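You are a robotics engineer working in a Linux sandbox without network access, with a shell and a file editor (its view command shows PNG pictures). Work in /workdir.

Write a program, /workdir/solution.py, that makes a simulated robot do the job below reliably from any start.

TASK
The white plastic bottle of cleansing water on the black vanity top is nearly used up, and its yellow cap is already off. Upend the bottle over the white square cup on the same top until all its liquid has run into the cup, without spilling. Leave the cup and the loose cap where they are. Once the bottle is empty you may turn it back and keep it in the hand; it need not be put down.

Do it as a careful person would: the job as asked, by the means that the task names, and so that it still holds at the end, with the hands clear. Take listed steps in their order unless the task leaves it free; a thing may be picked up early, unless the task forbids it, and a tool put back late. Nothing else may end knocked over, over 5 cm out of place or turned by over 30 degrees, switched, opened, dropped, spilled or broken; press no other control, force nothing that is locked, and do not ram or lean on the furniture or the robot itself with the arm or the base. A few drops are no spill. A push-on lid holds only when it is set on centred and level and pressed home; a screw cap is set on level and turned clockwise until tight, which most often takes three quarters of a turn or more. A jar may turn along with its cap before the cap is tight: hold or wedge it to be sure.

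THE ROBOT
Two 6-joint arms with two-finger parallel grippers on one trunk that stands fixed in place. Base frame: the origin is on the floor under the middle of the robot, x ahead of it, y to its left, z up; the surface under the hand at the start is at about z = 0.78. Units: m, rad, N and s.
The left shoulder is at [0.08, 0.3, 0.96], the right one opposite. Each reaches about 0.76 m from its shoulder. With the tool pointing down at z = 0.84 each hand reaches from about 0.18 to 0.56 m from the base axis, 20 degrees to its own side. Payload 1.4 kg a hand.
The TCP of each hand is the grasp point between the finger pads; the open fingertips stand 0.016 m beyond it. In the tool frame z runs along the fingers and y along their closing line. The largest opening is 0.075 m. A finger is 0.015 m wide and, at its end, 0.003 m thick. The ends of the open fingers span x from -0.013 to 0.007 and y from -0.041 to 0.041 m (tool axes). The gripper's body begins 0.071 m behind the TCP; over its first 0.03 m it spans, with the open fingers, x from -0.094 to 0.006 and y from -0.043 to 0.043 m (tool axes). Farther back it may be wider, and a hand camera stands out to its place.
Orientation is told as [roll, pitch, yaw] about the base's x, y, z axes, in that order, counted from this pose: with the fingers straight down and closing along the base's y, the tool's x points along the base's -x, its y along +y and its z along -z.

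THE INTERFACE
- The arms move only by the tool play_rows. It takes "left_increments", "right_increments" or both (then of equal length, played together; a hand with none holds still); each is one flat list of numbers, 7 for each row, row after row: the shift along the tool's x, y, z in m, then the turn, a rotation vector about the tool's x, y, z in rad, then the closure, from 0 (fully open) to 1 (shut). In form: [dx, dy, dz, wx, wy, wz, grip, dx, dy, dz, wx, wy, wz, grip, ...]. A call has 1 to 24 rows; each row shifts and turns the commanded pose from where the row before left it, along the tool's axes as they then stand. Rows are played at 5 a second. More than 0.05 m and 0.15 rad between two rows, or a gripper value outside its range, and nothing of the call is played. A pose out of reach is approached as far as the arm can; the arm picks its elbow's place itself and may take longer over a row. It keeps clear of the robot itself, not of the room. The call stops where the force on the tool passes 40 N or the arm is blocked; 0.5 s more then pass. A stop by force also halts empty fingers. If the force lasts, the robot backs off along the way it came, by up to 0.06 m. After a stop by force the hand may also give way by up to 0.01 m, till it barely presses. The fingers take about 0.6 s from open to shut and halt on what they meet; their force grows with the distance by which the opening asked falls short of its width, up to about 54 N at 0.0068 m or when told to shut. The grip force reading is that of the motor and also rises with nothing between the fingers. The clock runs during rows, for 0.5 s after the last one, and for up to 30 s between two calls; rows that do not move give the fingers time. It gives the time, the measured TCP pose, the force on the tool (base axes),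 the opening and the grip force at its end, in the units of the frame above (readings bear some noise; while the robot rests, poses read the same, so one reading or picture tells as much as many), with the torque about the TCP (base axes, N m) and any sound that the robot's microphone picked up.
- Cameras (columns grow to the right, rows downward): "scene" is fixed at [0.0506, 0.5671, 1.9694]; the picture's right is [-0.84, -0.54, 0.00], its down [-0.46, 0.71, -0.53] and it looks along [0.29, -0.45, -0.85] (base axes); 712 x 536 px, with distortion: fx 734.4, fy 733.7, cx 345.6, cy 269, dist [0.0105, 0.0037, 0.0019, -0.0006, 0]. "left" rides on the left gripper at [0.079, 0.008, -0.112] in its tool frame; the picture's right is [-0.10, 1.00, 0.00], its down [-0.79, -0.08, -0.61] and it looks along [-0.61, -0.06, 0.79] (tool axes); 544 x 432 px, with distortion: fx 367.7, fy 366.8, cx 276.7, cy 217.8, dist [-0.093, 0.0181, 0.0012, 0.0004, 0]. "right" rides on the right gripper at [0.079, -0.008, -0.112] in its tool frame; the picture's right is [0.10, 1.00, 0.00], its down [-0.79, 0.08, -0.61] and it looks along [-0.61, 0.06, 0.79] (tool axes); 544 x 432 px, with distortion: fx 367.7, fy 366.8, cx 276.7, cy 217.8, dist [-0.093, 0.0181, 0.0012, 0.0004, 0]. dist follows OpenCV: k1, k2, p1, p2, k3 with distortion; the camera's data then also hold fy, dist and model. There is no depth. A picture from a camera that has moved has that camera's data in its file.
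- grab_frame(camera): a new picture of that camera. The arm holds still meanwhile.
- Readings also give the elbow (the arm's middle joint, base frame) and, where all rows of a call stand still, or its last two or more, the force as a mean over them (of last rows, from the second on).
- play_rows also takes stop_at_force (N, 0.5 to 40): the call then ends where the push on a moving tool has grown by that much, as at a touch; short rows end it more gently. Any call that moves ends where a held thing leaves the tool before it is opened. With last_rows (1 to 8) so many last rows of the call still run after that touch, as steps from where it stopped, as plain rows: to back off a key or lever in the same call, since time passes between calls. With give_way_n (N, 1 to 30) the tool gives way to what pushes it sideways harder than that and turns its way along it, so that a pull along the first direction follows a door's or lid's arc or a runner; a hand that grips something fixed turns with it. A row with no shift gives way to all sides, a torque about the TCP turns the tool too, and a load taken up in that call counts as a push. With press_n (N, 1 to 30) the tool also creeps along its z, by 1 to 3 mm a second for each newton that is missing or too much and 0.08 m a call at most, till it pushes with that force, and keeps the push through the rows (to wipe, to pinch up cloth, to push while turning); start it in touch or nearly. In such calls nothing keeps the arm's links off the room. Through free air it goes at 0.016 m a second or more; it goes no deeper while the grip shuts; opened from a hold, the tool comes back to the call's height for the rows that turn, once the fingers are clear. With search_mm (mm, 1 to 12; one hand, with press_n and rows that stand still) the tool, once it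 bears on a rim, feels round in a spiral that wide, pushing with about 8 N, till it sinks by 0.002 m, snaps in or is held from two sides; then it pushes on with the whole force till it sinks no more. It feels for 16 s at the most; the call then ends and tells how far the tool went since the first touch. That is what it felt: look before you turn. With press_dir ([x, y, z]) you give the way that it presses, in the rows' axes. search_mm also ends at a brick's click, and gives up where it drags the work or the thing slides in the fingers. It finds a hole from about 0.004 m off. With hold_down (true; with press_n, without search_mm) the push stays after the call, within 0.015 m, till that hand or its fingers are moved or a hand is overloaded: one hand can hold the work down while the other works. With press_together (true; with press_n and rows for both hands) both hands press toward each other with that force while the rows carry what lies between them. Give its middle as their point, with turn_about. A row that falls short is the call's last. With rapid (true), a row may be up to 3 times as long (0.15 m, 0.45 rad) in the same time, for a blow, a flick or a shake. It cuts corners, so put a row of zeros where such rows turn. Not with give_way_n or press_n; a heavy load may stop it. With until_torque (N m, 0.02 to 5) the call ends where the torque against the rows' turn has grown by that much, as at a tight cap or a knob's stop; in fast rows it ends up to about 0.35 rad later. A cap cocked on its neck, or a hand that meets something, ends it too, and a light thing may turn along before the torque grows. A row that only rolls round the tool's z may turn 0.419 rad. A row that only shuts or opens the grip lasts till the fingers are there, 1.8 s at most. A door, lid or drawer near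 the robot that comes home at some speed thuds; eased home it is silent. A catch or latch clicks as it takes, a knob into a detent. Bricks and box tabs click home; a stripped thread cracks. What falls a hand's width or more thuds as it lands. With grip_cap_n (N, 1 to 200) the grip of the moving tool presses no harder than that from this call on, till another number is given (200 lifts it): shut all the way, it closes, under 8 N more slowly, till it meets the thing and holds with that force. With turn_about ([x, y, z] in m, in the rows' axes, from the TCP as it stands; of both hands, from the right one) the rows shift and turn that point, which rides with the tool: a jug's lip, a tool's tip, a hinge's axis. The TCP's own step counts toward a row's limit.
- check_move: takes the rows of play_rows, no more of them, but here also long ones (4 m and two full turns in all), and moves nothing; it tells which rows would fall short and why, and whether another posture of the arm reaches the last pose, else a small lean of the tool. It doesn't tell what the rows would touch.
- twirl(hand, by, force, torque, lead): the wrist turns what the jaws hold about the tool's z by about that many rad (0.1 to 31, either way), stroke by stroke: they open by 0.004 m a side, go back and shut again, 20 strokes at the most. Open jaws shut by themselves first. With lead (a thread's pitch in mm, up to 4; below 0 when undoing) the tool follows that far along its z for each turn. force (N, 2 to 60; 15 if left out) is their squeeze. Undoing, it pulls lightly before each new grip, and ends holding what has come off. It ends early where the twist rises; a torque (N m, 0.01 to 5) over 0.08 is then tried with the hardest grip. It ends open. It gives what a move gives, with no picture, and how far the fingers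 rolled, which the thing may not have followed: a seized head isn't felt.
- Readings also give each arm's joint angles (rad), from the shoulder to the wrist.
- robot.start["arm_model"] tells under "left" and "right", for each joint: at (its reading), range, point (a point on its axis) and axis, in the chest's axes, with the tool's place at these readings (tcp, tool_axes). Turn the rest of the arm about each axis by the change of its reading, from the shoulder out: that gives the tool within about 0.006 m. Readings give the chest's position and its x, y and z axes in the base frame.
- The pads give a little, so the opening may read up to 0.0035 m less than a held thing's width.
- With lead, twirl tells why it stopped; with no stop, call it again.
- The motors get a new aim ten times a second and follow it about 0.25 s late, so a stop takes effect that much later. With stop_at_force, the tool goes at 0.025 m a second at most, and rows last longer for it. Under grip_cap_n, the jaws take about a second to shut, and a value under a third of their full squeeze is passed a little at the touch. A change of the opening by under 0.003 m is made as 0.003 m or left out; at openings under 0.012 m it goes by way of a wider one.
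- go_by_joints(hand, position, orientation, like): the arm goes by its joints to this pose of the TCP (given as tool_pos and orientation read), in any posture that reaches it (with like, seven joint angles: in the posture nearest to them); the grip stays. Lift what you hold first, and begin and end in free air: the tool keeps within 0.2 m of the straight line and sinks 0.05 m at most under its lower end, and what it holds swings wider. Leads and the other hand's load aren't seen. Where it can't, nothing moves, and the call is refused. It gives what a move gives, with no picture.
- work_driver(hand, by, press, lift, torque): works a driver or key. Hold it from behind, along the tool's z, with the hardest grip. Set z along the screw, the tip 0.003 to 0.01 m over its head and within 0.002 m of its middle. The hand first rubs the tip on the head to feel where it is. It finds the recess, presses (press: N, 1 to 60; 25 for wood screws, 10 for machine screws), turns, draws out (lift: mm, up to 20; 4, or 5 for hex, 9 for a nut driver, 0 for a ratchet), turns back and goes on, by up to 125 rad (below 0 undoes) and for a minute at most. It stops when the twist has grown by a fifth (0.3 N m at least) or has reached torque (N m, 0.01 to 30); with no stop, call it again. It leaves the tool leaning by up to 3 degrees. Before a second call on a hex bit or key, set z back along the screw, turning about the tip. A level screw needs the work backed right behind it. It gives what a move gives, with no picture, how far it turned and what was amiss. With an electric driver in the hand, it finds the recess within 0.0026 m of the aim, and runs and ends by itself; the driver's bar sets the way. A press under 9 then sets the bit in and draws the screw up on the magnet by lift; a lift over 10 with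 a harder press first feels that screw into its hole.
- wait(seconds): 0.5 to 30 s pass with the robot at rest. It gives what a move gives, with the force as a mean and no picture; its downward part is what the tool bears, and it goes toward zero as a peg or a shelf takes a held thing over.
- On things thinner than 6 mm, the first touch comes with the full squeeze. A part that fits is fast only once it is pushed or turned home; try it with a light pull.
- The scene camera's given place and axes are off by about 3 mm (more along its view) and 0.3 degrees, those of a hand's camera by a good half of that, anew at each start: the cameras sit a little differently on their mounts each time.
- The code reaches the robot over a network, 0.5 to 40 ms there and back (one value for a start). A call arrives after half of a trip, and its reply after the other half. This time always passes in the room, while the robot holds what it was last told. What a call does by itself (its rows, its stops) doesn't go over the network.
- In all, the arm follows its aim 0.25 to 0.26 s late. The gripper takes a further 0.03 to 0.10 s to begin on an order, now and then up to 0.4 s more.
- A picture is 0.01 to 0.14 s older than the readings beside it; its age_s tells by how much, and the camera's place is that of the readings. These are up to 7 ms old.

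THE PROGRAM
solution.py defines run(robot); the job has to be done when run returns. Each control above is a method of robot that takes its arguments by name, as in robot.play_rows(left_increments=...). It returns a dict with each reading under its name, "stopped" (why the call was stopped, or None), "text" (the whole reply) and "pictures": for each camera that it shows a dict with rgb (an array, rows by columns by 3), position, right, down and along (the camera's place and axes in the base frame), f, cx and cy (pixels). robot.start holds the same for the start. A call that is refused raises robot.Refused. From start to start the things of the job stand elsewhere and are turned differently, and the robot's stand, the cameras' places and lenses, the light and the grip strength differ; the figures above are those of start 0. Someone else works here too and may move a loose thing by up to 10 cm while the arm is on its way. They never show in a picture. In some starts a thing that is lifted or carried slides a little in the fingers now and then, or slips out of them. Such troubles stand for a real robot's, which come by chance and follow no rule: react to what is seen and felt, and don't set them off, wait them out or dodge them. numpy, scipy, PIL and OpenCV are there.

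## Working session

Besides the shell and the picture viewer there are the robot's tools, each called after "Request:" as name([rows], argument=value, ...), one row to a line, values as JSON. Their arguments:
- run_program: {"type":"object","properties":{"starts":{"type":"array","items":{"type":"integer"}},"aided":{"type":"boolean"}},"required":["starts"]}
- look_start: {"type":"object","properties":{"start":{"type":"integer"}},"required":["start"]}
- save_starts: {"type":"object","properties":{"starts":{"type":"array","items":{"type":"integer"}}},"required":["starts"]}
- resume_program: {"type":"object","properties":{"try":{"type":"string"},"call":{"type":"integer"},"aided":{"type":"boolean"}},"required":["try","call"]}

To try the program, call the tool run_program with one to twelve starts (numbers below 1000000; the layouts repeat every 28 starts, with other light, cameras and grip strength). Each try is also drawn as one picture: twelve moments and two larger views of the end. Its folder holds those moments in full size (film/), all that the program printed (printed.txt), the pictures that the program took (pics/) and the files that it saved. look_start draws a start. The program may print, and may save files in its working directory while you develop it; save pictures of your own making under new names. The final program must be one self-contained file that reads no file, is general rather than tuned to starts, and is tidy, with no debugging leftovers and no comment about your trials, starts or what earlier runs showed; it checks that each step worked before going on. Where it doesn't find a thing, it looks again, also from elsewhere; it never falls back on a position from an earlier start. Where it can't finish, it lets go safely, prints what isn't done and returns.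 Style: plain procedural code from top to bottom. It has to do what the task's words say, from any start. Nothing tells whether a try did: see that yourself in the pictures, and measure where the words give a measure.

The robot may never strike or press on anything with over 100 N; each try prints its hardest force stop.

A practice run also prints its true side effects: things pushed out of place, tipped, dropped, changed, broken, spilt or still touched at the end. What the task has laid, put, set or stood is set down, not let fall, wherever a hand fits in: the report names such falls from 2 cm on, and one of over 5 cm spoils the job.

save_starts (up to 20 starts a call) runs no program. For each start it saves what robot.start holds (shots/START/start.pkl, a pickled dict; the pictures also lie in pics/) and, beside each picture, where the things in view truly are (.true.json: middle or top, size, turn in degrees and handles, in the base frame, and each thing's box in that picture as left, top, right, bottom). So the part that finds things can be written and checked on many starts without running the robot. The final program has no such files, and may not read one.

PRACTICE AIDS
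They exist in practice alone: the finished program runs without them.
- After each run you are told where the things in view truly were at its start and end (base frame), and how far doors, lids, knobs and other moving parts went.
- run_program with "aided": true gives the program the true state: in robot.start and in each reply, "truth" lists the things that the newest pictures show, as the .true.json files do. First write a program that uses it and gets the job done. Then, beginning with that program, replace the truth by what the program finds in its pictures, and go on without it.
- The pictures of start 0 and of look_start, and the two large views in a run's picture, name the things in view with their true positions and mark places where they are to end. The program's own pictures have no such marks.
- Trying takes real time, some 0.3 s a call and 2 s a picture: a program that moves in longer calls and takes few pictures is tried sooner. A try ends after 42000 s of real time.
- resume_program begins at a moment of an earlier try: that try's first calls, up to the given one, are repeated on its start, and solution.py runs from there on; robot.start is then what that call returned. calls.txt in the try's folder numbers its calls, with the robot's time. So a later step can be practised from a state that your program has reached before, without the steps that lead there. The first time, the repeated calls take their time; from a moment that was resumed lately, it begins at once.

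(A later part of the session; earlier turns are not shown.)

```bash
cd /workdir && sed -n 1,420p solution.py
```

```text
"""Empty the bottle of cleansing water into the square cup.

1. Both hand cameras look over the vanity top. Their pictures calibrate the arms, whose
   joint readings are some degrees off, and show where the bottle and the cup stand.
2. One hand takes the bottle from the side, just under its shoulder. The other one watches.
3. It carries the bottle to the cup and upends it, with the lip low over the cup and the
   gripper above the stream. It lets it drain and turns it back.
4. It stands the empty bottle back in its place and draws away.

Each step is checked by looking. After any trouble the hands put down what they hold, draw
back and begin anew. A bottle that has fallen over is then picked up as it lies, and stays
in the hand at the end.
"""
import itertools

import cv2
import numpy as np
from scipy.ndimage import maximum_filter
from scipy.optimize import least_squares
from scipy.spatial.distance import cdist
from scipy.spatial.transform import Rotation

HANDS = ("left", "right")
OTHER = {"left": "right", "right": "left"}
UP = np.array([0.0, 0.0, 1.0])
DEG = np.pi / 180
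ORIGIN = np.zeros(3), np.eye(3)

# The things (m). Their own frames have the origin in the middle of the foot and z up.
TOP_Z = 0.78
BOTTLE_PROFILE = [(0.0, 0.0203), (0.003, 0.0238), (0.007, 0.0245), (0.086, 0.0245),
                  (0.093, 0.023), (0.1116, 0.0113), (0.125, 0.0113)]    # height, radius
BOTTLE_HEIGHT, NECK_RADIUS = BOTTLE_PROFILE[-1]
BOTTLE_RADIUS = 0.0245
CUP_HEIGHT = 0.092
SEARCH_X, SEARCH_Y = (0.28, 0.82), (-0.36, 0.36)


# ---------------------------------------------------------------- kinematics

JOINTS = [0, 1, 3, 4, 5, 6]               # the six of the seven listed joints that move
FINGERS_DOWN = np.diag([-1.0, 1.0, -1.0])


def turn(vector):
    """The rotation matrix of a rotation vector."""
    return Rotation.from_rotvec(vector).as_matrix()


def turn_between(start, end):
    """The rotation vector that takes the axes start to the axes end."""
    return Rotation.from_matrix(end @ start.T).as_rotvec()


def unit(vector):
    return vector / np.linalg.norm(vector, axis=-1, keepdims=True)


def read_tool(reply, hand):
    axes = Rotation.from_euler("xyz", reply[hand + "_orientation"]).as_matrix() @ FINGERS_DOWN
    return np.array(reply[hand + "_tool_pos"]), axes


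def read_joints(reply, hand):
    return np.array(reply[hand + "_joint angles"])[JOINTS]


def read_camera(picture):
    axes = np.column_stack([picture["right"], picture["down"], picture["along"]])
    return np.array(picture["position"]), Rotation.from_matrix(axes).as_matrix()


def make_arm(start, hand):
    """An arm's geometry, what it was last told, and its errors (all zero as yet)."""
    model = start["arm_model"][hand]
    chest, chest_axes = np.array(start["chest position"]), np.array(start["chest axes"]).T
    tool, tool_axes = read_tool(start, hand)
    camera, camera_axes = read_camera(start["pictures"][hand])
    low, high = np.array(model["range"])[JOINTS].T
    return {"hand": hand, "side": 1 if hand == "left" else -1,
            "at": np.array(model["at"])[JOINTS], "low": low, "high": high,
            "points": np.array(model["point"])[JOINTS] @ chest_axes.T + chest,
            "axes": unit(np.array(model["axis"])[JOINTS] @ chest_axes.T),
            "tcp": chest_axes @ model["tcp"] + chest,
            "tool_axes": Rotation.from_matrix(chest_axes @ np.array(model["tool_axes"]).T).as_matrix(),
            "camera": tool_axes.T @ (camera - tool), "camera_axes": tool_axes.T @ camera_axes,
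            "q": read_joints(start, hand), "trim": np.zeros(6), "drag": np.zeros(6), "told": (tool, tool_axes),
            "grip": 0.0, "held": None,
            "errors": np.zeros(len(ARM_ERROR_SIZES)), "guess": np.zeros(len(ARM_ERROR_SIZES))}


def chain(arm, q):
    """The tool's place and axes, and each joint's point and axis, as the readings q tell them."""
    axes, shift = np.eye(3), np.zeros(3)
    points, directions = np.zeros((6, 3)), np.zeros((6, 3))
    for i, step in enumerate(turn(arm["axes"] * (q - arm["at"])[:, None])):
        points[i], directions[i] = axes @ arm["points"][i] + shift, axes @ arm["axes"][i]
        axes = axes @ step
        shift = points[i] - axes @ arm["points"][i]
    return axes @ arm["tcp"] + shift, axes @ arm["tool_axes"], points, directions


# Likely sizes of an arm's errors: joint offsets, shift of the whole arm, shift and turn
# of its camera on the mount, and sag (rad for each m that the shoulder reaches out).
ARM_ERROR_SIZES = np.r_[np.array([0.6, 0.6, 0.6, 3.5, 3.0, 3.5]) * DEG, [0.002] * 3,
                        [0.0015] * 3, [0.2 * DEG] * 3, 0.015]
SCENE_ERROR_SIZES = np.r_[[0.004] * 3, [0.3 * DEG] * 3]


def true_chain(arm, q):
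    """Like chain, with the arm's errors. The tool's place is read rightly in the start posture."""
    errors = arm["errors"]
    if arm.get("shift_of") is not errors:
        arm["shift_of"] = errors
        arm["shift"] = arm["tcp"] - chain(arm, arm["at"] + errors[:6])[0] + errors[6:9]
    offsets = errors[:6].copy()
    offsets[1] += errors[15] * 0.25 * (np.sin(q[1]) - np.sin(arm["at"][1]))
    tool, axes, points, directions = chain(arm, q + offsets)
    return tool + arm["shift"], axes, points + arm["shift"], directions


def true_tool(arm, q):
    return true_chain(arm, q)[:2]


def camera_on_tool(arm):
    return arm["camera"] + arm["errors"][9:12], turn(arm["errors"][12:15]) @ arm["camera_axes"]


def within_range(arm, q):
    """q, kept off the joints' stops and off the stretched-out elbow."""
    q = np.clip(q, arm["low"] + 0.06, arm["high"] - 0.06)
    q[2] = max(q[2], 0.5)
    return q


def solve_pose(arm, place, axes, q):
    """Joint readings near q that truly put the tool at this pose, or None."""
    for _ in range(40):
        tool, tool_axes, points, directions = true_chain(arm, q)
        miss = np.r_[place - tool, 0.2 * turn_between(tool_axes, axes)]
        if np.linalg.norm(miss) < 1e-4:
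            return q
        jacobian = np.hstack([np.cross(directions, tool - points), 0.2 * directions]).T
        step = np.linalg.solve(jacobian.T @ jacobian + 1e-5 * np.eye(6), jacobian.T @ miss)
        q = within_range(arm, q + step * min(1.0, 0.4 / np.abs(step).max()))
    return None


def raised(arm, q, height):
    tool, axes = true_tool(arm, q)
    return solve_pose(arm, tool + height * UP, axes, q)


def between(postures, count):
    """Postures along the straight joint paths through these, count on each leg."""
    legs = [np.linspace(a, b, count, endpoint=False) for a, b in zip(postures, postures[1:])]
    return np.vstack([*legs, postures[-1]])


# ---------------------------------------------------------------- outlines in pictures

def round_rings(profile, count=40):
    angles = np.arange(count) * 2 * np.pi / count
    return np.array([[r * np.cos(a), r * np.sin(a), z] for z, r in profile for a in angles])


def square_ring(z, half_x, half_y, corner):
    """A rectangle with rounded corners."""
    angles = (np.arange(24) + 0.5) * np.pi / 12
    x, y = np.cos(angles), np.sin(angles)
    return np.column_stack([np.sign(x) * (half_x - corner) + corner * x,
                            np.sign(y) * (half_y - corner) + corner * y, np.full(24, z)])


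# Each shape: the corners of its convex parts, the inner edge of its opening, its pose at rest on the top, the
# yaws to search and the turns to try from the best one, and its height and ground plan (half sides, corner).
SHAPES = {
    "bottle": {"parts": [round_rings(BOTTLE_PROFILE[:-1]), round_rings(BOTTLE_PROFILE[-2:])],
               "opening": round_rings([(BOTTLE_HEIGHT, NECK_RADIUS - 0.0005)]),
               "rest": ORIGIN, "yaws": [0.0], "turns": [0.0],
               "height": BOTTLE_HEIGHT, "plan": (BOTTLE_RADIUS,) * 3},
    "cup": {"parts": [np.vstack([square_ring(0.0046, 0.0312, 0.0291, 0.0123),
                                 square_ring(CUP_HEIGHT, 0.0361, 0.0341, 0.012)])],
            "opening": square_ring(CUP_HEIGHT, 0.0322, 0.0302, 0.0082),
            "rest": ORIGIN, "yaws": np.arange(0, 90, 15) * DEG, "turns": [0.0, 90 * DEG],
            "height": CUP_HEIGHT, "plan": (0.0361, 0.0341, 0.012)},
}
SHAPES["fallen bottle"] = {
    **SHAPES["bottle"], "rest": (np.array([-BOTTLE_HEIGHT / 2, 0, BOTTLE_RADIUS]), turn([0, 90 * DEG, 0])),
    "yaws": np.arange(0, 360, 12) * DEG, "turns": np.arange(-8, 9, 4) * DEG,
    "height": 2 * BOTTLE_RADIUS, "plan": (BOTTLE_HEIGHT / 2, BOTTLE_RADIUS, 0.005)}
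THINGS = {"bottle": ("bottle", "fallen bottle"), "cup": ("cup",)}


def finger_corners(width, side):
    """The corners of one finger, in the tool's frame."""
    corners = np.array([[-0.005, 0.001, 0.018], [0.007, 0.001, 0.018], [0.007, 0.012, -0.02],
                        [-0.035, 0.004, -0.005], [-0.065, 0.01, -0.026], [-0.094, 0.0, -0.047],
                        [-0.094, 0.02, -0.05], [-0.045, 0.026, -0.05], [0.007, 0.03, -0.05],
                        [0.007, 0.0, -0.05]])
    return (corners + [0, width / 2, 0]) * [1, side, 1]


def to_pixels(view, points):
    """Where points, given in the camera's frame, show in its picture."""
    depth = np.maximum(points[..., 2], 0.01)
    x, y = points[..., 0] / depth, points[..., 1] / depth
    k1, k2, p1, p2, k3 = view["dist"]
    r = np.minimum(x * x + y * y, 1.6)
    bent = [x * k + 2 * p1 * x * y + p2 * (r + 2 * x * x), y * k + p1 * (r + 2 * y * y) + 2 * p2 * x * y]
    return np.stack(bent, axis=-1) * view["focal"] + view["centre"]


def load_parts(arm):
    """The corners of the held bottle's parts, in the tool's frame."""
    return [part @ arm["held"][1].T + arm["held"][0] for part in SHAPES["bottle"]["parts"] if arm["held"]]


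def covered(view, camera, parts, margin=6):
    """The pixels that these convex parts hide from a camera, whose pose is given in the parts' frame."""
    mask = np.zeros_like(view["free"])
    for corners in parts:
        pixels = to_pixels(view, (corners - camera[0]) @ camera[1])
        cv2.fillConvexPoly(mask, cv2.convexHull(pixels.astype(np.int32)), 1)
    return cv2.dilate(mask, np.ones((2 * margin + 1,) * 2, np.uint8))


def make_view(job, camera, picture):
    """A picture with its camera's data, its edge directions and the part that the fingers leave free."""
    grey = picture["rgb"].astype(np.float32).mean(axis=2)
    view = {"camera": camera, "pose": read_camera(picture),
            "focal": np.array([picture["f"], picture.get("fy", picture["f"])]),
            "centre": np.array([picture["cx"], picture["cy"]]),
            "dist": np.array(picture.get("dist", np.zeros(5)), float),
            "grey": cv2.GaussianBlur((grey + 5) ** 0.75, (0, 0), 0.8),
            "red": np.float32(picture["rgb"][..., 0]), "free": np.zeros(grey.shape, np.uint8), "load": 0}
    view["free"][3:-3, 3:-3] = 1
    if camera in HANDS:
        arm = job["arms"][camera]
        view["q"] = read_joints(job["reply"], camera)
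        palm = np.array([[x, y, -0.056] for x in (-0.094, 0.008) for y in (-0.06, 0.06)])
        width, mount = job["reply"][camera + "_gripper_width"], (arm["camera"], arm["camera_axes"])
        view["free"] &= 1 - covered(view, mount, [palm, finger_corners(width, 1), finger_corners(width, -1)])
        view["load"] = view["free"] & covered(view, mount, load_parts(arm))
    log = cv2.GaussianBlur(np.log(grey + 15), (0, 0), 0.9)
    gx, gy = cv2.Sobel(log, -1, 1, 0) / 8, cv2.Sobel(log, -1, 0, 1) / 8
    size = np.sqrt(gx * gx + gy * gy + 0.025 ** 2)
    gx, gy = gx / size, gy / size
    edges = cv2.GaussianBlur(np.dstack([gx, gy, gx * gx - gy * gy, 2 * gx * gy]), (0, 0), 1.0)
    view["edges"] = edges * view["free"][..., None]
    view["free"] -= view["load"]
    return view


def view_pose(job, view):
    """Where the camera truly was, by the present calibration."""
    if view["camera"] == "scene":
        errors = job["scene_errors"]
        return view["pose"][0] + errors[:3], turn(errors[3:]) @ view["pose"][1]
    arm = job["arms"][view["camera"]]
    return compose(true_tool(arm, view["q"]), camera_on_tool(arm))


def compose(outer, inner):
    return outer[0] + outer[1] @ inner[0], outer[1] @ inner[1]


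def seen_from(frame, pose):
    return frame[1].T @ (pose[0] - frame[0]), frame[1].T @ pose[1]


def resting(shape, place):
    """The pose of a shape that rests at place = (x, y, z, yaw)."""
    return compose((place[:3], turn(place[3] * UP)), SHAPES[shape]["rest"])


def walk_hull(view, corners, pose, step):
    """Points along the outline of a convex part, their outward normals, and the outline in pixels."""
    def pixels_of(points):
        return to_pixels(view, points @ pose[1].T + pose[0])

    seen = corners @ pose[1].T + pose[0]
    hull = cv2.convexHull(np.float32(seen[:, :2] / np.maximum(seen[:, 2:], 0.01)), returnPoints=False).ravel()
    loop = corners[np.r_[hull, hull[0]]]
    border = pixels_of(loop)
    way = np.r_[0, np.cumsum(np.linalg.norm(np.diff(border, axis=0), axis=1))]
    count = int(np.clip(way[-1] / step, 4, 400))
    stations = (np.arange(count) + 0.5) * way[-1] / count
    behind, points, ahead = [np.column_stack([np.interp((stations + d) % way[-1], way, c) for c in loop.T])
                             for d in (-0.7, 0.0, 0.7)]
    tangents = pixels_of(ahead) - pixels_of(behind) + 1e-9
    return points, unit(tangents[:, ::-1] * [1, -1]), np.float32(border)


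def outline(view, shape, pose, step):
    """A thing's edges at a pose in the camera's frame: points on it, and normals from light to dark."""
    def depth_inside(points, border):
        pixels = to_pixels(view, points @ pose[1].T + pose[0]).tolist()
        return np.array([cv2.pointPolygonTest(border, pixel, True) for pixel in pixels])

    parts = [walk_hull(view, corners, pose, step) for corners in SHAPES[shape]["parts"]]
    edges = []
    for part in parts:
        keep = np.ones(len(part[0]), bool)
        for other in parts:
            if other is not part:
                keep &= depth_inside(part[0], other[2]) < -0.5
        edges.append((part[0][keep], part[1][keep]))
    opening = SHAPES[shape]["opening"]
    if unit(pose[1] @ opening.mean(axis=0) + pose[0]) @ pose[1][:, 2] < -0.25:
        points, normals, _ = walk_hull(view, opening, pose, step)
        keep = np.max([depth_inside(points, part[2]) for part in parts], axis=0) > 2.0
        edges.append((points[keep], -normals[keep]))
    return np.vstack([e[0] for e in edges]), np.vstack([e[1] for e in edges])


def sample(image, pixels):
    columns = np.clip(pixels[..., 0] + 0.5, 0, image.shape[1] - 1).astype(int)
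    rows = np.clip(pixels[..., 1] + 0.5, 0, image.shape[0] - 1).astype(int)
    return image[rows, columns]


def edge_score(view, points, normals):
    """How well the picture's edges follow an outline: about 0 by chance, 1 at best."""
    nx, ny = normals.T
    wanted = np.column_stack([-0.3 * nx, -0.3 * ny, 0.7 * (nx * nx - ny * ny), 1.4 * nx * ny])
    return np.einsum("...ij,ij->...", sample(view["edges"], to_pixels(view, points)), wanted) / len(normals)


def nearest_edges(view, pixels, normals, reach):
    """The clearest edge across the outline within reach pixels of each point, and a weight for it."""
    offsets = np.arange(-reach - 1, reach + 1.01, 0.5)
    profile = 0
    for aside in (-1, 0, 1):
        spots = np.float32((pixels + aside * normals[:, ::-1] * [1, -1])[:, None] + offsets[:, None] * normals[:, None])
        profile = profile + cv2.remap(view["grey"], spots[..., 0], spots[..., 1], cv2.INTER_LINEAR,
                                      borderMode=cv2.BORDER_REPLICATE) / 3
    drop = profile[:, :-2] - profile[:, 2:]
    strength, offsets = np.maximum(drop, -0.6 * drop), offsets[2:-2]
    before, here, after = strength[:, :-2], strength[:, 1:-1], strength[:, 2:]
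    merit = np.sqrt(here) * ((here >= before) & (here > after)) * np.exp(-0.6 * (offsets / reach) ** 2)
    best = np.arange(len(pixels)), merit.argmax(axis=1)
    bend = np.minimum(before[best] - 2 * here[best] + after[best], -1e-6)
    shifts = offsets[best[1]] + 0.25 * np.clip((before[best] - after[best]) / bend, -1, 1)
    weights = np.clip(here[best] - 0.2, 0, 1) * (merit[best] > 0) * sample(view["free"], pixels)
    return pixels + shifts[:, None] * normals, weights


THING_MIDDLE = np.array([0.0, 0.0, 0.06])
CLEAR_SCORE, FAINT_SCORE = 0.48, 0.36


def nudged(pose, change):
    """A pose, shifted by change[:3] and turned about the thing's middle by change[3:]."""
    axes = turn(change[3:]) @ pose[1]
    return pose[0] + change[:3] + (pose[1] - axes) @ THING_MIDDLE, axes


def change_between(start, end):
    return np.r_[end[0] - start[0] + (end[1] - start[1]) @ THING_MIDDLE, turn_between(start[1], end[1])]


def fit_outline(view, shape, pose, slack):
    """Fit a thing's outline to the picture, from a pose that is up to slack (m) off.

    Gives None where too little of it shows, else the fitted pose in the camera's frame, its
    edge score, and the linear misfit (rows @ change + rest, in standard deviations) around it.
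    """
    middle = pose[0] + pose[1] @ THING_MIDDLE
    if middle[2] < 0.05:
        return None
    points, normals = outline(view, shape, pose, 3.0)
    points = points @ pose[1].T + pose[0]
    if sample(view["free"], to_pixels(view, points)).mean() < 0.35:
        return None
    distance = np.linalg.norm(middle)
    steps = np.linspace(-slack, slack, 2 * int(slack * view["focal"][0] / distance / 1.5) + 3)
    shifts = np.array([[x, y, 0] + ahead * slack * unit(middle) for x in steps for y in steps for ahead in (-1, 0, 1)])
    scores = edge_score(view, points[::2] + shifts[:, None], normals[::2])
    change = np.r_[shifts[np.argmax(scores - 0.03 * (shifts ** 2).sum(axis=1) / slack ** 2)], 0, 0, 0]
    leeway = np.r_[[2 * slack] * 3, [0.04] * 3] + np.r_[0, 0, 0, 0.1 * np.abs(pose[1][:, 2])]
    for reach in (4, 3, 2, 2):
        now = nudged(pose, change)
        points, normals = outline(view, shape, now, 3.0)
        pixels = to_pixels(view, points @ now[1].T + now[0])
        targets, weights = nearest_edges(view, pixels, normals, reach)
        moved = [nudged(now, 1e-5 * e) for e in np.eye(6)]
        slopes = np.column_stack([((to_pixels(view, points @ m[1].T + m[0]) - pixels) * normals).sum(axis=1) / 1e-5
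                                  for m in moved])
        misses, step = ((pixels - targets) * normals).sum(axis=1), np.zeros(6)
        for _ in range(8):
            trust = weights / np.hypot(1, (slopes @ step + misses) / (0.25 * reach))
            step = -np.linalg.lstsq(np.vstack([slopes * trust[:, None], np.diag(1 / leeway)]),
                                    np.r_[misses * trust, change / leeway], rcond=None)[0]
        change = change + step
    pose = nudged(pose, change)
    points = points @ pose[1].T + pose[0]
    shown = sample(view["free"], to_pixels(view, points)).mean()
    if shown < 0.35:
        return None
    basis, rows = np.linalg.qr(slopes * trust[:, None])
    floor = np.r_[[0.0005 + 0.003 * distance] * 2, 0.0005 + 0.008 * distance, [0.01] * 3]
    whiten = np.linalg.inv(np.linalg.cholesky(np.eye(6) + (rows * floor ** 2) @ rows.T))
    return {"view": view, "pose": pose, "shown": shown, "score": edge_score(view, points, normals) / shown,
            "rows": whiten @ rows, "rest": whiten @ basis.T @ ((slopes @ step + misses) * trust)}


def sight(job, views, shape, pose, slack):
    """The outlines that clearly show a thing near this pose in the base frame."""
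    fits = [fit_outline(view, shape, seen_from(view_pose(job, view), pose), slack) for view in views]
    return [fit for fit in fits if fit and fit["score"] > CLEAR_SCORE]


def misfit(job, sighting, pose):
    """How far a pose in the base frame is from what a fitted outline showed."""
    seen = seen_from(view_pose(job, sighting["view"]), pose)
    return sighting["rows"] @ change_between(sighting["pose"], seen) + sighting["rest"]
```

```bash
cd /workdir && sed -n 420,860p solution.py
```

```text
def search_top(job, views, shape, x_range, y_range):
    """The place in this area where the views best support a shape's outline."""
    cell, tile = 0.004, 12
    xs, ys = [np.arange(np.ceil((high - low) / cell / tile) * tile) * cell + low for low, high in (x_range, y_range)]
    grid = np.stack(np.meshgrid(xs, ys, [TOP_Z], indexing="ij"), axis=-1)[:, :, 0]
    yaws = SHAPES[shape]["yaws"]
    support = np.zeros((len(yaws), len(xs), len(ys)))
    for view in views:
        camera = view_pose(job, view)
        scores = np.zeros_like(support)
        for i, j in itertools.product(range(0, len(xs), tile), range(0, len(ys), tile)):
            feet = (grid[i:i + tile, j:j + tile] - camera[0]) @ camera[1]
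            foot = feet.mean(axis=(0, 1))
            if foot[2] < 0.08 or not sample(view["free"], to_pixels(view, feet + camera[1][2] * 0.06)).any():
                continue
            for k, yaw in enumerate(yaws):
                shift, axes = compose((np.zeros(3), camera[1].T), resting(shape, np.r_[0, 0, 0, yaw]))
                points, normals = outline(view, shape, (foot + shift, axes), 0.007 * view["focal"][0] / foot[2])
                points = feet[:, :, None] + (points @ axes.T + shift)
                scores[k, i:i + tile, j:j + tile] = edge_score(view, points, normals)
        support += np.maximum(maximum_filter(scores, size=(1, 5, 5)) - 0.15, 0) + 0.1 * scores
    k, i, j = np.unravel_index(support.argmax(), support.shape)
    return np.r_[grid[i, j], yaws[k]]


# ---------------------------------------------------------------- calibration

def match_features(views):
    """For each two views, the rays (in each camera's frame) to the features that both show."""
    detector = cv2.SIFT_create(nfeatures=1500, contrastThreshold=0.015)
    found = []
    for view in views:
        image = np.uint8(255 * (view["grey"] / view["grey"].max()) ** 0.8)
        spots, descriptors = detector.detectAndCompute(image, cv2.erode(view["free"], np.ones((9, 9), np.uint8)))
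        if len(spots) > 1:
            lens = np.vstack([np.column_stack([np.diag(view["focal"]), view["centre"]]), UP])
            flat = cv2.undistortPoints(np.array([[s.pt] for s in spots]), lens, view["dist"])[:, 0]
            found.append((view, np.column_stack([flat, np.ones(len(flat))]), descriptors))
    pairs = []
    for (view_a, rays_a, described_a), (view_b, rays_b, described_b) in itertools.combinations(found, 2):
        matches = [best for best, second in cv2.BFMatcher().knnMatch(described_a, described_b, k=2)
                   if best.distance < 0.72 * second.distance]
        pairs.append((view_a, view_b, rays_a[[m.queryIdx for m in matches]], rays_b[[m.trainIdx for m in matches]]))
    return pairs


def rays_in_room(job, pair):
    """The first camera's place, the way from it to the second, and both cameras' rays in the base frame."""
    (place_a, axes_a), (place_b, axes_b) = view_pose(job, pair[0]), view_pose(job, pair[1])
    return place_a, place_b - place_a, pair[2] @ axes_a.T, pair[3] @ axes_b.T


def calibrate_wrist(job, arm, pairs):
    """Find an arm's joint offsets roughly: the rays to one feature from several postures have to meet."""
    def misses(scaled, tolerance):
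        arm["errors"] = np.r_[scaled, np.zeros(len(ARM_ERROR_SIZES) - 6)] * ARM_ERROR_SIZES
        rows = [1.5 * scaled]
        for pair in pairs:
            _, base, first, second = rays_in_room(job, pair)
            across = np.cross(base, first), np.cross(base, second)
            off_line = (across[0] * second).sum(axis=1) / np.linalg.norm(np.hstack(across), axis=1) / tolerance
            rows.append(off_line / np.hypot(1, off_line))
        return np.concatenate(rows)

    scaled = np.zeros(6)
    for tolerance in (0.033, 0.014, 0.0055):
        scaled = least_squares(misses, scaled, args=(tolerance,), max_nfev=30).x
    arm["errors"] = arm["guess"] = np.r_[0, 0, 0, scaled[3:], np.zeros(len(ARM_ERROR_SIZES) - 6)] * ARM_ERROR_SIZES


def tempered(miss):
    """A misfit that counts for less where it is too large to be noise."""
    return miss / (1 + miss @ miss / 16) ** 0.35


def adjust(job):
    """Fit the errors of arms and cameras, and the places of the things, to all sightings so far."""
    arms, stands = list(job["arms"].values()), job["stands"]
    arm_sizes = np.minimum(ARM_ERROR_SIZES, 1.5 * DEG)
    sizes = np.r_[np.tile(arm_sizes, 2), SCENE_ERROR_SIZES, np.tile([0.1, 0.1, 0.002, 1.0], len(stands))]
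    expected = np.concatenate([arm["guess"] for arm in arms] + [np.zeros(6)]
                              + [[*stand["place"][:2], TOP_Z, stand["place"][3]] for stand in stands])
    present = np.concatenate([arm["errors"] for arm in arms] + [job["scene_errors"]] + [s["place"] for s in stands])
    count = len(arm_sizes)

    def misses(scaled):
        values = expected + scaled * sizes
        arms[0]["errors"], arms[1]["errors"], job["scene_errors"], places = np.split(
            values, [count, 2 * count, 2 * count + 6])
        rows = [scaled]
        for stand, place in zip(stands, places.reshape(-1, 4)):
            stand["place"] = place
            pose = resting(stand["shape"], place)
            rows += [tempered(misfit(job, sighting, pose)) for sighting in stand["sightings"]]
        return np.concatenate(rows)

    misses(least_squares(misses, (present - expected) / sizes, max_nfev=8).x)


# ---------------------------------------------------------------- moving and looking

FRICTION = np.array([0.002, 0.011, 0, 0, 0.003, 0])      # how far each joint rests short of its aim (rad)


def play(job, arm, postures, **options):
    """Play one row for each posture. Raises RuntimeError where they aren't followed or the bottle is lost."""
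    hand = arm["hand"]
    for first in range(0, len(postures), 24):
        rows = []
        for q in postures[first:first + 24]:
            arm["drag"] = np.clip(arm["drag"] + np.clip((q - arm["q"]) / 0.003, -1, 1), -1, 1)
            (place, axes), (told, told_axes) = chain(arm, q + arm["trim"] + FRICTION * arm["drag"])[:2], arm["told"]
            rows += [*told_axes.T @ (place - told), *told_axes.T @ turn_between(told_axes, axes), arm["grip"]]
            arm["q"], arm["told"] = q, (place, axes)
        reply = job["robot"].play_rows(**{hand + "_increments": [float(value) for value in rows]}, **options)
        job["reply"] = reply
        trouble = reply["stopped"] or next((key for key in reply if "out of reach" in key), None)
        if trouble:
            arm["q"], arm["trim"], arm["drag"] = read_joints(reply, hand), np.zeros(6), np.zeros(6)
            arm["told"] = chain(arm, arm["q"])[:2]
        check_hold(job, arm)
        if trouble:
            raise RuntimeError(f"the {hand} arm stopped short ({trouble})")


def check_hold(job, arm):
    if arm["held"] is not None and job["reply"][arm["hand"] + "_gripper_width"] < 0.036:
        arm["held"] = None
        raise RuntimeError("the bottle slipped out of the fingers")


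def move(job, arm, postures, speed=0.16, turn_speed=0.55):
    """Go through the postures, at no more than speed (m/s) and turn_speed (rad/s), easing in and out."""
    path = between([arm["q"], *postures], 8)
    poses = [chain(arm, q)[:2] for q in path]
    lasts = [max(np.linalg.norm(b[0] - a[0]) / speed, np.linalg.norm(turn_between(a[1], b[1])) / turn_speed, 1e-6)
             for a, b in zip(poses, poses[1:])]
    clock = np.r_[0, np.cumsum(lasts)]
    paces = np.r_[0.4, np.ones(int(np.ceil(5 * clock[-1]))), 0.4, 0.0]
    times = np.cumsum(paces) / paces.sum() * clock[-1]
    play(job, arm, np.column_stack([np.interp(times, clock, angles) for angles in path.T]))


def trim(job, arm):
    """The soft joints come to rest beside their aim, so aim off from now on. Gives the tool's miss."""
    reached = read_joints(job["reply"], arm["hand"])
    trimmed = within_range(arm, arm["q"] + np.clip(arm["trim"] + 0.7 * (arm["q"] - reached), -0.03, 0.03))
    arm["trim"] = trimmed - arm["q"]
    return np.linalg.norm(chain(arm, reached)[0] - chain(arm, arm["q"])[0])


def settle(job, arm):
    for _ in range(3):
        if trim(job, arm) < 0.0025:
            break
        play(job, arm, [arm["q"]] * 2)


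def set_grip(job, arm, closure, **options):
    arm["grip"] = closure
    play(job, arm, [arm["q"]] * 7, **options)


def look(job, *cameras):
    return [make_view(job, c, job["robot"].grab_frame(camera=c)["pictures"][c]) for c in cameras]


def look_posture(arm, eye, target, roll=0.0):
    """The posture with the camera at eye and the target in the part of its picture clear of the fingers."""
    along = unit(np.subtract(target, eye))
    right = unit(np.cross(UP, along))
    camera, camera_axes = camera_on_tool(arm)
    axes = np.column_stack([right, np.cross(along, right), along])
    axes = axes @ turn([0, 0, roll]) @ turn([-0.27, 0, 0]) @ camera_axes.T
    return solve_pose(arm, eye - axes @ camera, axes, arm["at"])


def watch_posture(arm, target=(0.52, 0.0, 0.83)):
    """Where a hand waits out of the other's way, with the target in view."""
    return look_posture(arm, np.array([0.22, 0.36 * arm["side"], 1.14]), target)


# ---------------------------------------------------------------- finding the things

# Views over the top for the left hand (the right one mirrors them): eye, target, roll.
SURVEY = [((0.36, 0.34, 1.10), (0.54, 0.04, 0.82), 0.0), ((0.32, 0.22, 1.15), (0.53, -0.02, 0.82), 0.5),
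          ((0.27, 0.14, 1.16), (0.58, 0.02, 0.82), 0.0), ((0.22, 0.22, 1.10), (0.58, 0.00, 0.83), -0.4)]
SECOND_SURVEY = [((0.24, 0.30, 1.08), (0.42, 0.12, 0.82), 0.0), ((0.20, 0.16, 1.10), (0.42, -0.08, 0.82), 0.0),
                 ((0.34, 0.14, 1.12), (0.68, 0.10, 0.82), 0.0), ((0.36, 0.30, 1.08), (0.64, -0.10, 0.82), 0.0)]


def survey(job, arm, spots):
    """Look over the top from several postures, and end where the hand waits."""
    mirror = np.array([1, arm["side"], 1])
    postures = [look_posture(arm, mirror * eye, mirror * target, arm["side"] * roll) for eye, target, roll in spots]
    arm["grip"] = 0.9
    views = []
    for q in [*postures, watch_posture(arm)]:
        if q is not None:
            move(job, arm, [q])
            views += look(job, arm["hand"])
    return views


def evidence(sightings):
    return sum((sighting["score"] - 0.3) * sighting["shown"] for sighting in sightings)


def best_place(job, views, shape, area):
    """Where in the area a shape shows best, and its sightings there."""
    found = search_top(job, views, shape, *area)
    places = [found + [0, 0, 0, yaw] for yaw in SHAPES[shape]["turns"]]
    return max(({"shape": shape, "place": place, "sightings": sight(job, views, shape, resting(shape, place), 0.012)}
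                for place in places), key=lambda stand: evidence(stand["sightings"]))


def locate(job, name, views):
    """Find a thing anywhere on the top, upright or else fallen over. Tells whether it shows."""
    for shape in THINGS[name]:
        stand = best_place(job, views, shape, (SEARCH_X, SEARCH_Y))
        if evidence(stand["sightings"]) > 0.8:
            job["stand"][name] = stand
            job["stands"].append(stand)
            return True
    return False


def locate_again(job, name, views):
    """Find a thing where it was or near there, and keep the sightings. Tells whether it shows.

    job["stand"][name] stays the same entry as long as the thing stays in its place.
    """
    known = job["stand"][name]
    pose = resting(known["shape"], known["place"])
    near = sight(job, views, known["shape"], pose, 0.008)
    there = [sighting for sighting in near if np.linalg.norm(misfit(job, sighting, pose)) < 6]
    if not len(there) == len(near) > 1:
        stand = best_place(job, views, known["shape"], [(at - 0.14, at + 0.14) for at in known["place"][:2]])
        if evidence(there) <= max(0.8 * evidence(stand["sightings"]), 0.1):
            if evidence(stand["sightings"]) < 0.3:
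                return False
            job["stand"][name] = stand
            job["stands"].append(stand)
            return True
    known["sightings"] += there
    return True


def find_rack(job):
    """The front left corner of the rack behind the things, from the features that the surveys matched."""
    points = [np.zeros((0, 3))]
    for pair in job["pairs"]:
        origin, base, first, second = rays_in_room(job, pair)
        across = np.cross(unit(first), unit(second)) + 1e-9
        spread = np.linalg.norm(across, axis=1)
        depth = (np.cross(base, unit(second)) * across).sum(axis=1) / spread ** 2
        meet = (spread > 0.12) & (np.abs(across @ base) / spread < 0.005 * depth)
        points.append((origin + unit(first) * depth[:, None])[meet])
    x, y, z = np.vstack(points).T
    last = np.max([stand["place"][:2] for stand in job["stand"].values()], axis=0)
    behind = (z > TOP_Z + 0.025) & (x > last[0] + 0.04) & (x < 1.05) & (y > -0.15) & (y < 0.35)
    if behind.sum() < 12:
        return last + [0.08, 0.08]
    front = np.percentile(x[behind], 20) - 0.004
    return np.array([front, max(np.percentile(y[behind & (x < front + 0.06)], 95), last[1] + 0.03)])


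def find_things(job):
    """Look for bottle and cup with both hands and the scene camera, again from elsewhere if need be."""
    job["stand"], views = {}, []
    for spots in (SURVEY, SECOND_SURVEY):
        for arm in job["arms"].values():
            own = survey(job, arm, spots)
            pairs = match_features(own)
            if not arm["guess"].any():
                calibrate_wrist(job, arm, pairs)
            job["pairs"] += pairs
            views += own
        views += look(job, "scene")
        missing = [name for name in THINGS if name not in job["stand"] and not locate(job, name, views)]
        if not missing:
            adjust(job)
            job["rack"] = find_rack(job)
            return
    raise RuntimeError(f"no {' and no '.join(missing)} is in sight")


def has_moved(job, views, needed=None):
    """Look whether the things still stand in their places. The hands may hide any but the needed one."""
    before = dict(job["stand"])
    for name in before:
        if not locate_again(job, name, views) and name == needed:
            raise RuntimeError(f"the {name} is no longer in sight")
    adjust(job)
    return any(np.linalg.norm(job["stand"][name]["place"][:2] - old["place"][:2]) > 0.008
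               for name, old in before.items())


# ---------------------------------------------------------------- following the bottle in the hand

def between_pads(pose):
    """The bottle's pose in the tool's frame, once the pads have centred it."""
    return pose[0] * [1, 0, 1], turn([0, np.arctan2(pose[1][0, 2], pose[1][2, 2]), 0])


BOTTLE_WALL = round_rings([(z, BOTTLE_RADIUS) for z in np.arange(0.008, 0.086, 0.0007)], 120)
SLIDE_SIZES = np.array([0.005, 0.002, 5 * DEG, 3 * DEG])     # along the tool's x and z, pivot and spin


def label_marks(view, blur):
    """The edges of the print that run across the held bottle, which light and gloss change little."""
    log = np.log(view["red"] + 15)
    detail = cv2.GaussianBlur(log, (0, 0), blur) - cv2.GaussianBlur(log, (0, 0), blur, sigmaY=2.5 * blur)
    slope = cv2.Sobel(detail, -1, 0, 1) * blur / 8
    return slope / np.hypot(slope, 0.04) * view["load"]


def wall_pixels(arm, view, spots, held):
    foot, axes = seen_from(camera_on_tool(arm), held)
    return np.float32(to_pixels(view, spots @ axes.T + foot))


def note_label(arm, view):
    """Keep the picture of the freshly gripped bottle, and the spots of its wall that show in it."""
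    to_eye = unit(seen_from(arm["held"], camera_on_tool(arm))[0] - BOTTLE_WALL)
    spots = BOTTLE_WALL[(to_eye * BOTTLE_WALL)[:, :2].sum(axis=1) > 0.3 * BOTTLE_RADIUS]
    spots = spots[sample(view["load"], wall_pixels(arm, view, spots, arm["held"])) > 0]
    arm["label"], arm["slide"] = (view, spots, arm["held"]), np.zeros(4)


def slid(held, slide):
    """The bottle's pose in the tool's frame after a slide, given in units of SLIDE_SIZES."""
    x, z, pivot, spin = slide * SLIDE_SIZES
    return compose(compose(([x, 0, z], turn([0, pivot, 0])), held), (np.zeros(3), turn(spin * UP)))


def slide_by_label(arm, view):
    """The slide that lays the label of the first picture over this one, or None where too little print shows."""
    first_view, spots, first_held = arm["label"]
    if len(spots) < 500:
        return None

    def read(marks, slide):
        pixels = wall_pixels(arm, view, spots, slid(first_held, slide))
        return cv2.remap(marks, pixels[None], None, cv2.INTER_LINEAR)[0]

    def misses(slide):
        return np.r_[read(now, slide) - first, slide - arm["slide"]]

    guesses = [arm["slide"] + [x, 0, pivot, 0] for x in np.arange(-4, 4.1, 0.25) for pivot in np.arange(-4, 4.1, 0.5)]
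    for blur in (4.0, 2.5, 1.3):
        first, now = read(label_marks(first_view, blur), np.zeros(4)), label_marks(view, blur)
        origin = min(guesses, key=lambda slide: np.linalg.norm(misses(slide))) - 1
        best = origin + least_squares(lambda step: misses(origin + step), np.ones(4), diff_step=0.01).x
        guesses = [best, arm["slide"]]
    match, match_unmoved = (np.corrcoef(first, read(now, slide))[0, 1] for slide in guesses)
    return best if match > np.clip(match_unmoved + 0.3, 0.4, 0.6) else None


def slide_by_outline(arm, view):
    """The slide as the bottle's outline shows it, or None where it doesn't show.

    That is less exact, and shade makes the neck look short: only a clear pivot or a longer neck counts.
    """
    camera, first_held = camera_on_tool(arm), arm["label"][2]
    fit = fit_outline({**view, "free": view["free"] + view["load"]}, "bottle", seen_from(camera, arm["held"]), 0.012)
    if fit is None or fit["score"] < FAINT_SCORE:
        return None
    if fit["score"] < CLEAR_SCORE:
        return arm["slide"]

    def misses(step):
        seen = seen_from(camera, slid(first_held, arm["slide"] + step))
        return np.r_[step / 2, fit["rows"] @ change_between(fit["pose"], seen) + fit["rest"]]

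    step = least_squares(misses, np.zeros(4)).x
    x, _, pivot, _ = step * SLIDE_SIZES
    return arm["slide"] + step * [x < -0.006, 0, abs(pivot) > 4 * DEG, 0]


def follow_bottle(arm, view):
    """Follow the held bottle, which may slide or turn between the pads. Tells whether the hand's view shows it."""
    slide = slide_by_label(arm, view)
    if slide is None:
        slide = slide_by_outline(arm, view)
    if slide is not None:
        arm["slide"], arm["held"] = slide, between_pads(slid(arm["label"][2], slide))
    return slide is not None


def has_slid(job, arm, views):
    """Look whether the bottle has slid in the hand, whose own view comes first. The hold has to be sound."""
    before = arm["held"]
    pose = compose(true_tool(arm, read_joints(job["reply"], arm["hand"])), before)
    if not follow_bottle(arm, views[0]) and not sight(job, views[1:], "bottle", pose, 0.012):
        raise RuntimeError("the bottle no longer sits in the hand as it was taken")
    down, out, _, _ = arm["slide"] * SLIDE_SIZES
    if down > 0.008 or out > 0.005:
        raise RuntimeError("the bottle has slid to the edge of the pads")
    return np.linalg.norm(change_between(before, arm["held"]) * [1, 1, 1, 0.1, 0.1, 0.1]) > 0.004


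# ---------------------------------------------------------------- planning

GRASP_HEIGHT = 0.078
GRASP_DEPTH = -0.003                      # how far the TCP goes beyond the bottle's axis
HELD_WIDTH = 0.046
LIP_LEAD = 0.014                          # the lip stays this far short of the cup's middle
CURTAIN_CORNER = (-0.12, 0.125)           # from the rack's front left corner
READY_TILT = 68 * DEG                     # the little liquid that is left stays in up to this tilt
EMPTY_TILT = 128 * DEG                    # from here on the bottle's shoulder holds nothing back

# Upending takes two turns of the wrist, which keep the gripper above the stream: its last joint rolls
# almost to the stop, then its middle joint swings aside. A stage on this way is the wrist's slope, swing
# and roll, and how far short of the cup's middle it aims. The flatter ways are for a cup that is far off.
POUR_WAYS = [between(np.array([[5 * DEG, 0, 0, 0], [first * DEG, -0.4, 0.4, 0], [first * DEG, -0.4, 1.99, 0],
                               [last * DEG, -1.37, 1.99, short]]), 9) * [1, side, side, 1]
             for first, last, short in ((62, 62, 0), (54, 54, 0), (52, 44, 0.004), (46, 35, 0.014))
             for side in (1, -1)]

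# Balls (x, y, z, radius) that cover the gripper's body and its camera, in the tool's frame.
BODY_BALLS = np.array([[-0.043, 0, -0.11, 0.035], [-0.043, 0, -0.167, 0.04], [0.04, 0, -0.12, 0.02],
                       [0.087, 0.008, -0.122, 0.023], [0.087, -0.008, -0.122, 0.023]]
                      + [[x, y, -0.075, 0.012] for x in (-0.085, -0.043, 0) for y in (-0.035, 0, 0.035)])
BOTTLE_SKIN = round_rings([(z, np.interp(z, *np.transpose(BOTTLE_PROFILE)))
                           for z in np.r_[0:0.08:0.016, 0.08:BOTTLE_HEIGHT:10j]], 20)


def hand_balls(held):
    """Balls that cover a hand, open or with the bottle at the pose held, in the tool's frame."""
    points = [] if held is None else [BOTTLE_SKIN @ held[1].T + held[0]]
    for side in (1, -1):
        corners = finger_corners(0.075 if held is None else HELD_WIDTH, side)
        points.append([(a + b) / 2 for a, b in itertools.combinations_with_replacement(corners, 2)])
        points.append(between(corners[[0, 3, 4, 5]], 6))
    points = np.vstack(points)
    return np.vstack([BODY_BALLS, np.column_stack([points, np.zeros(len(points))])])
```

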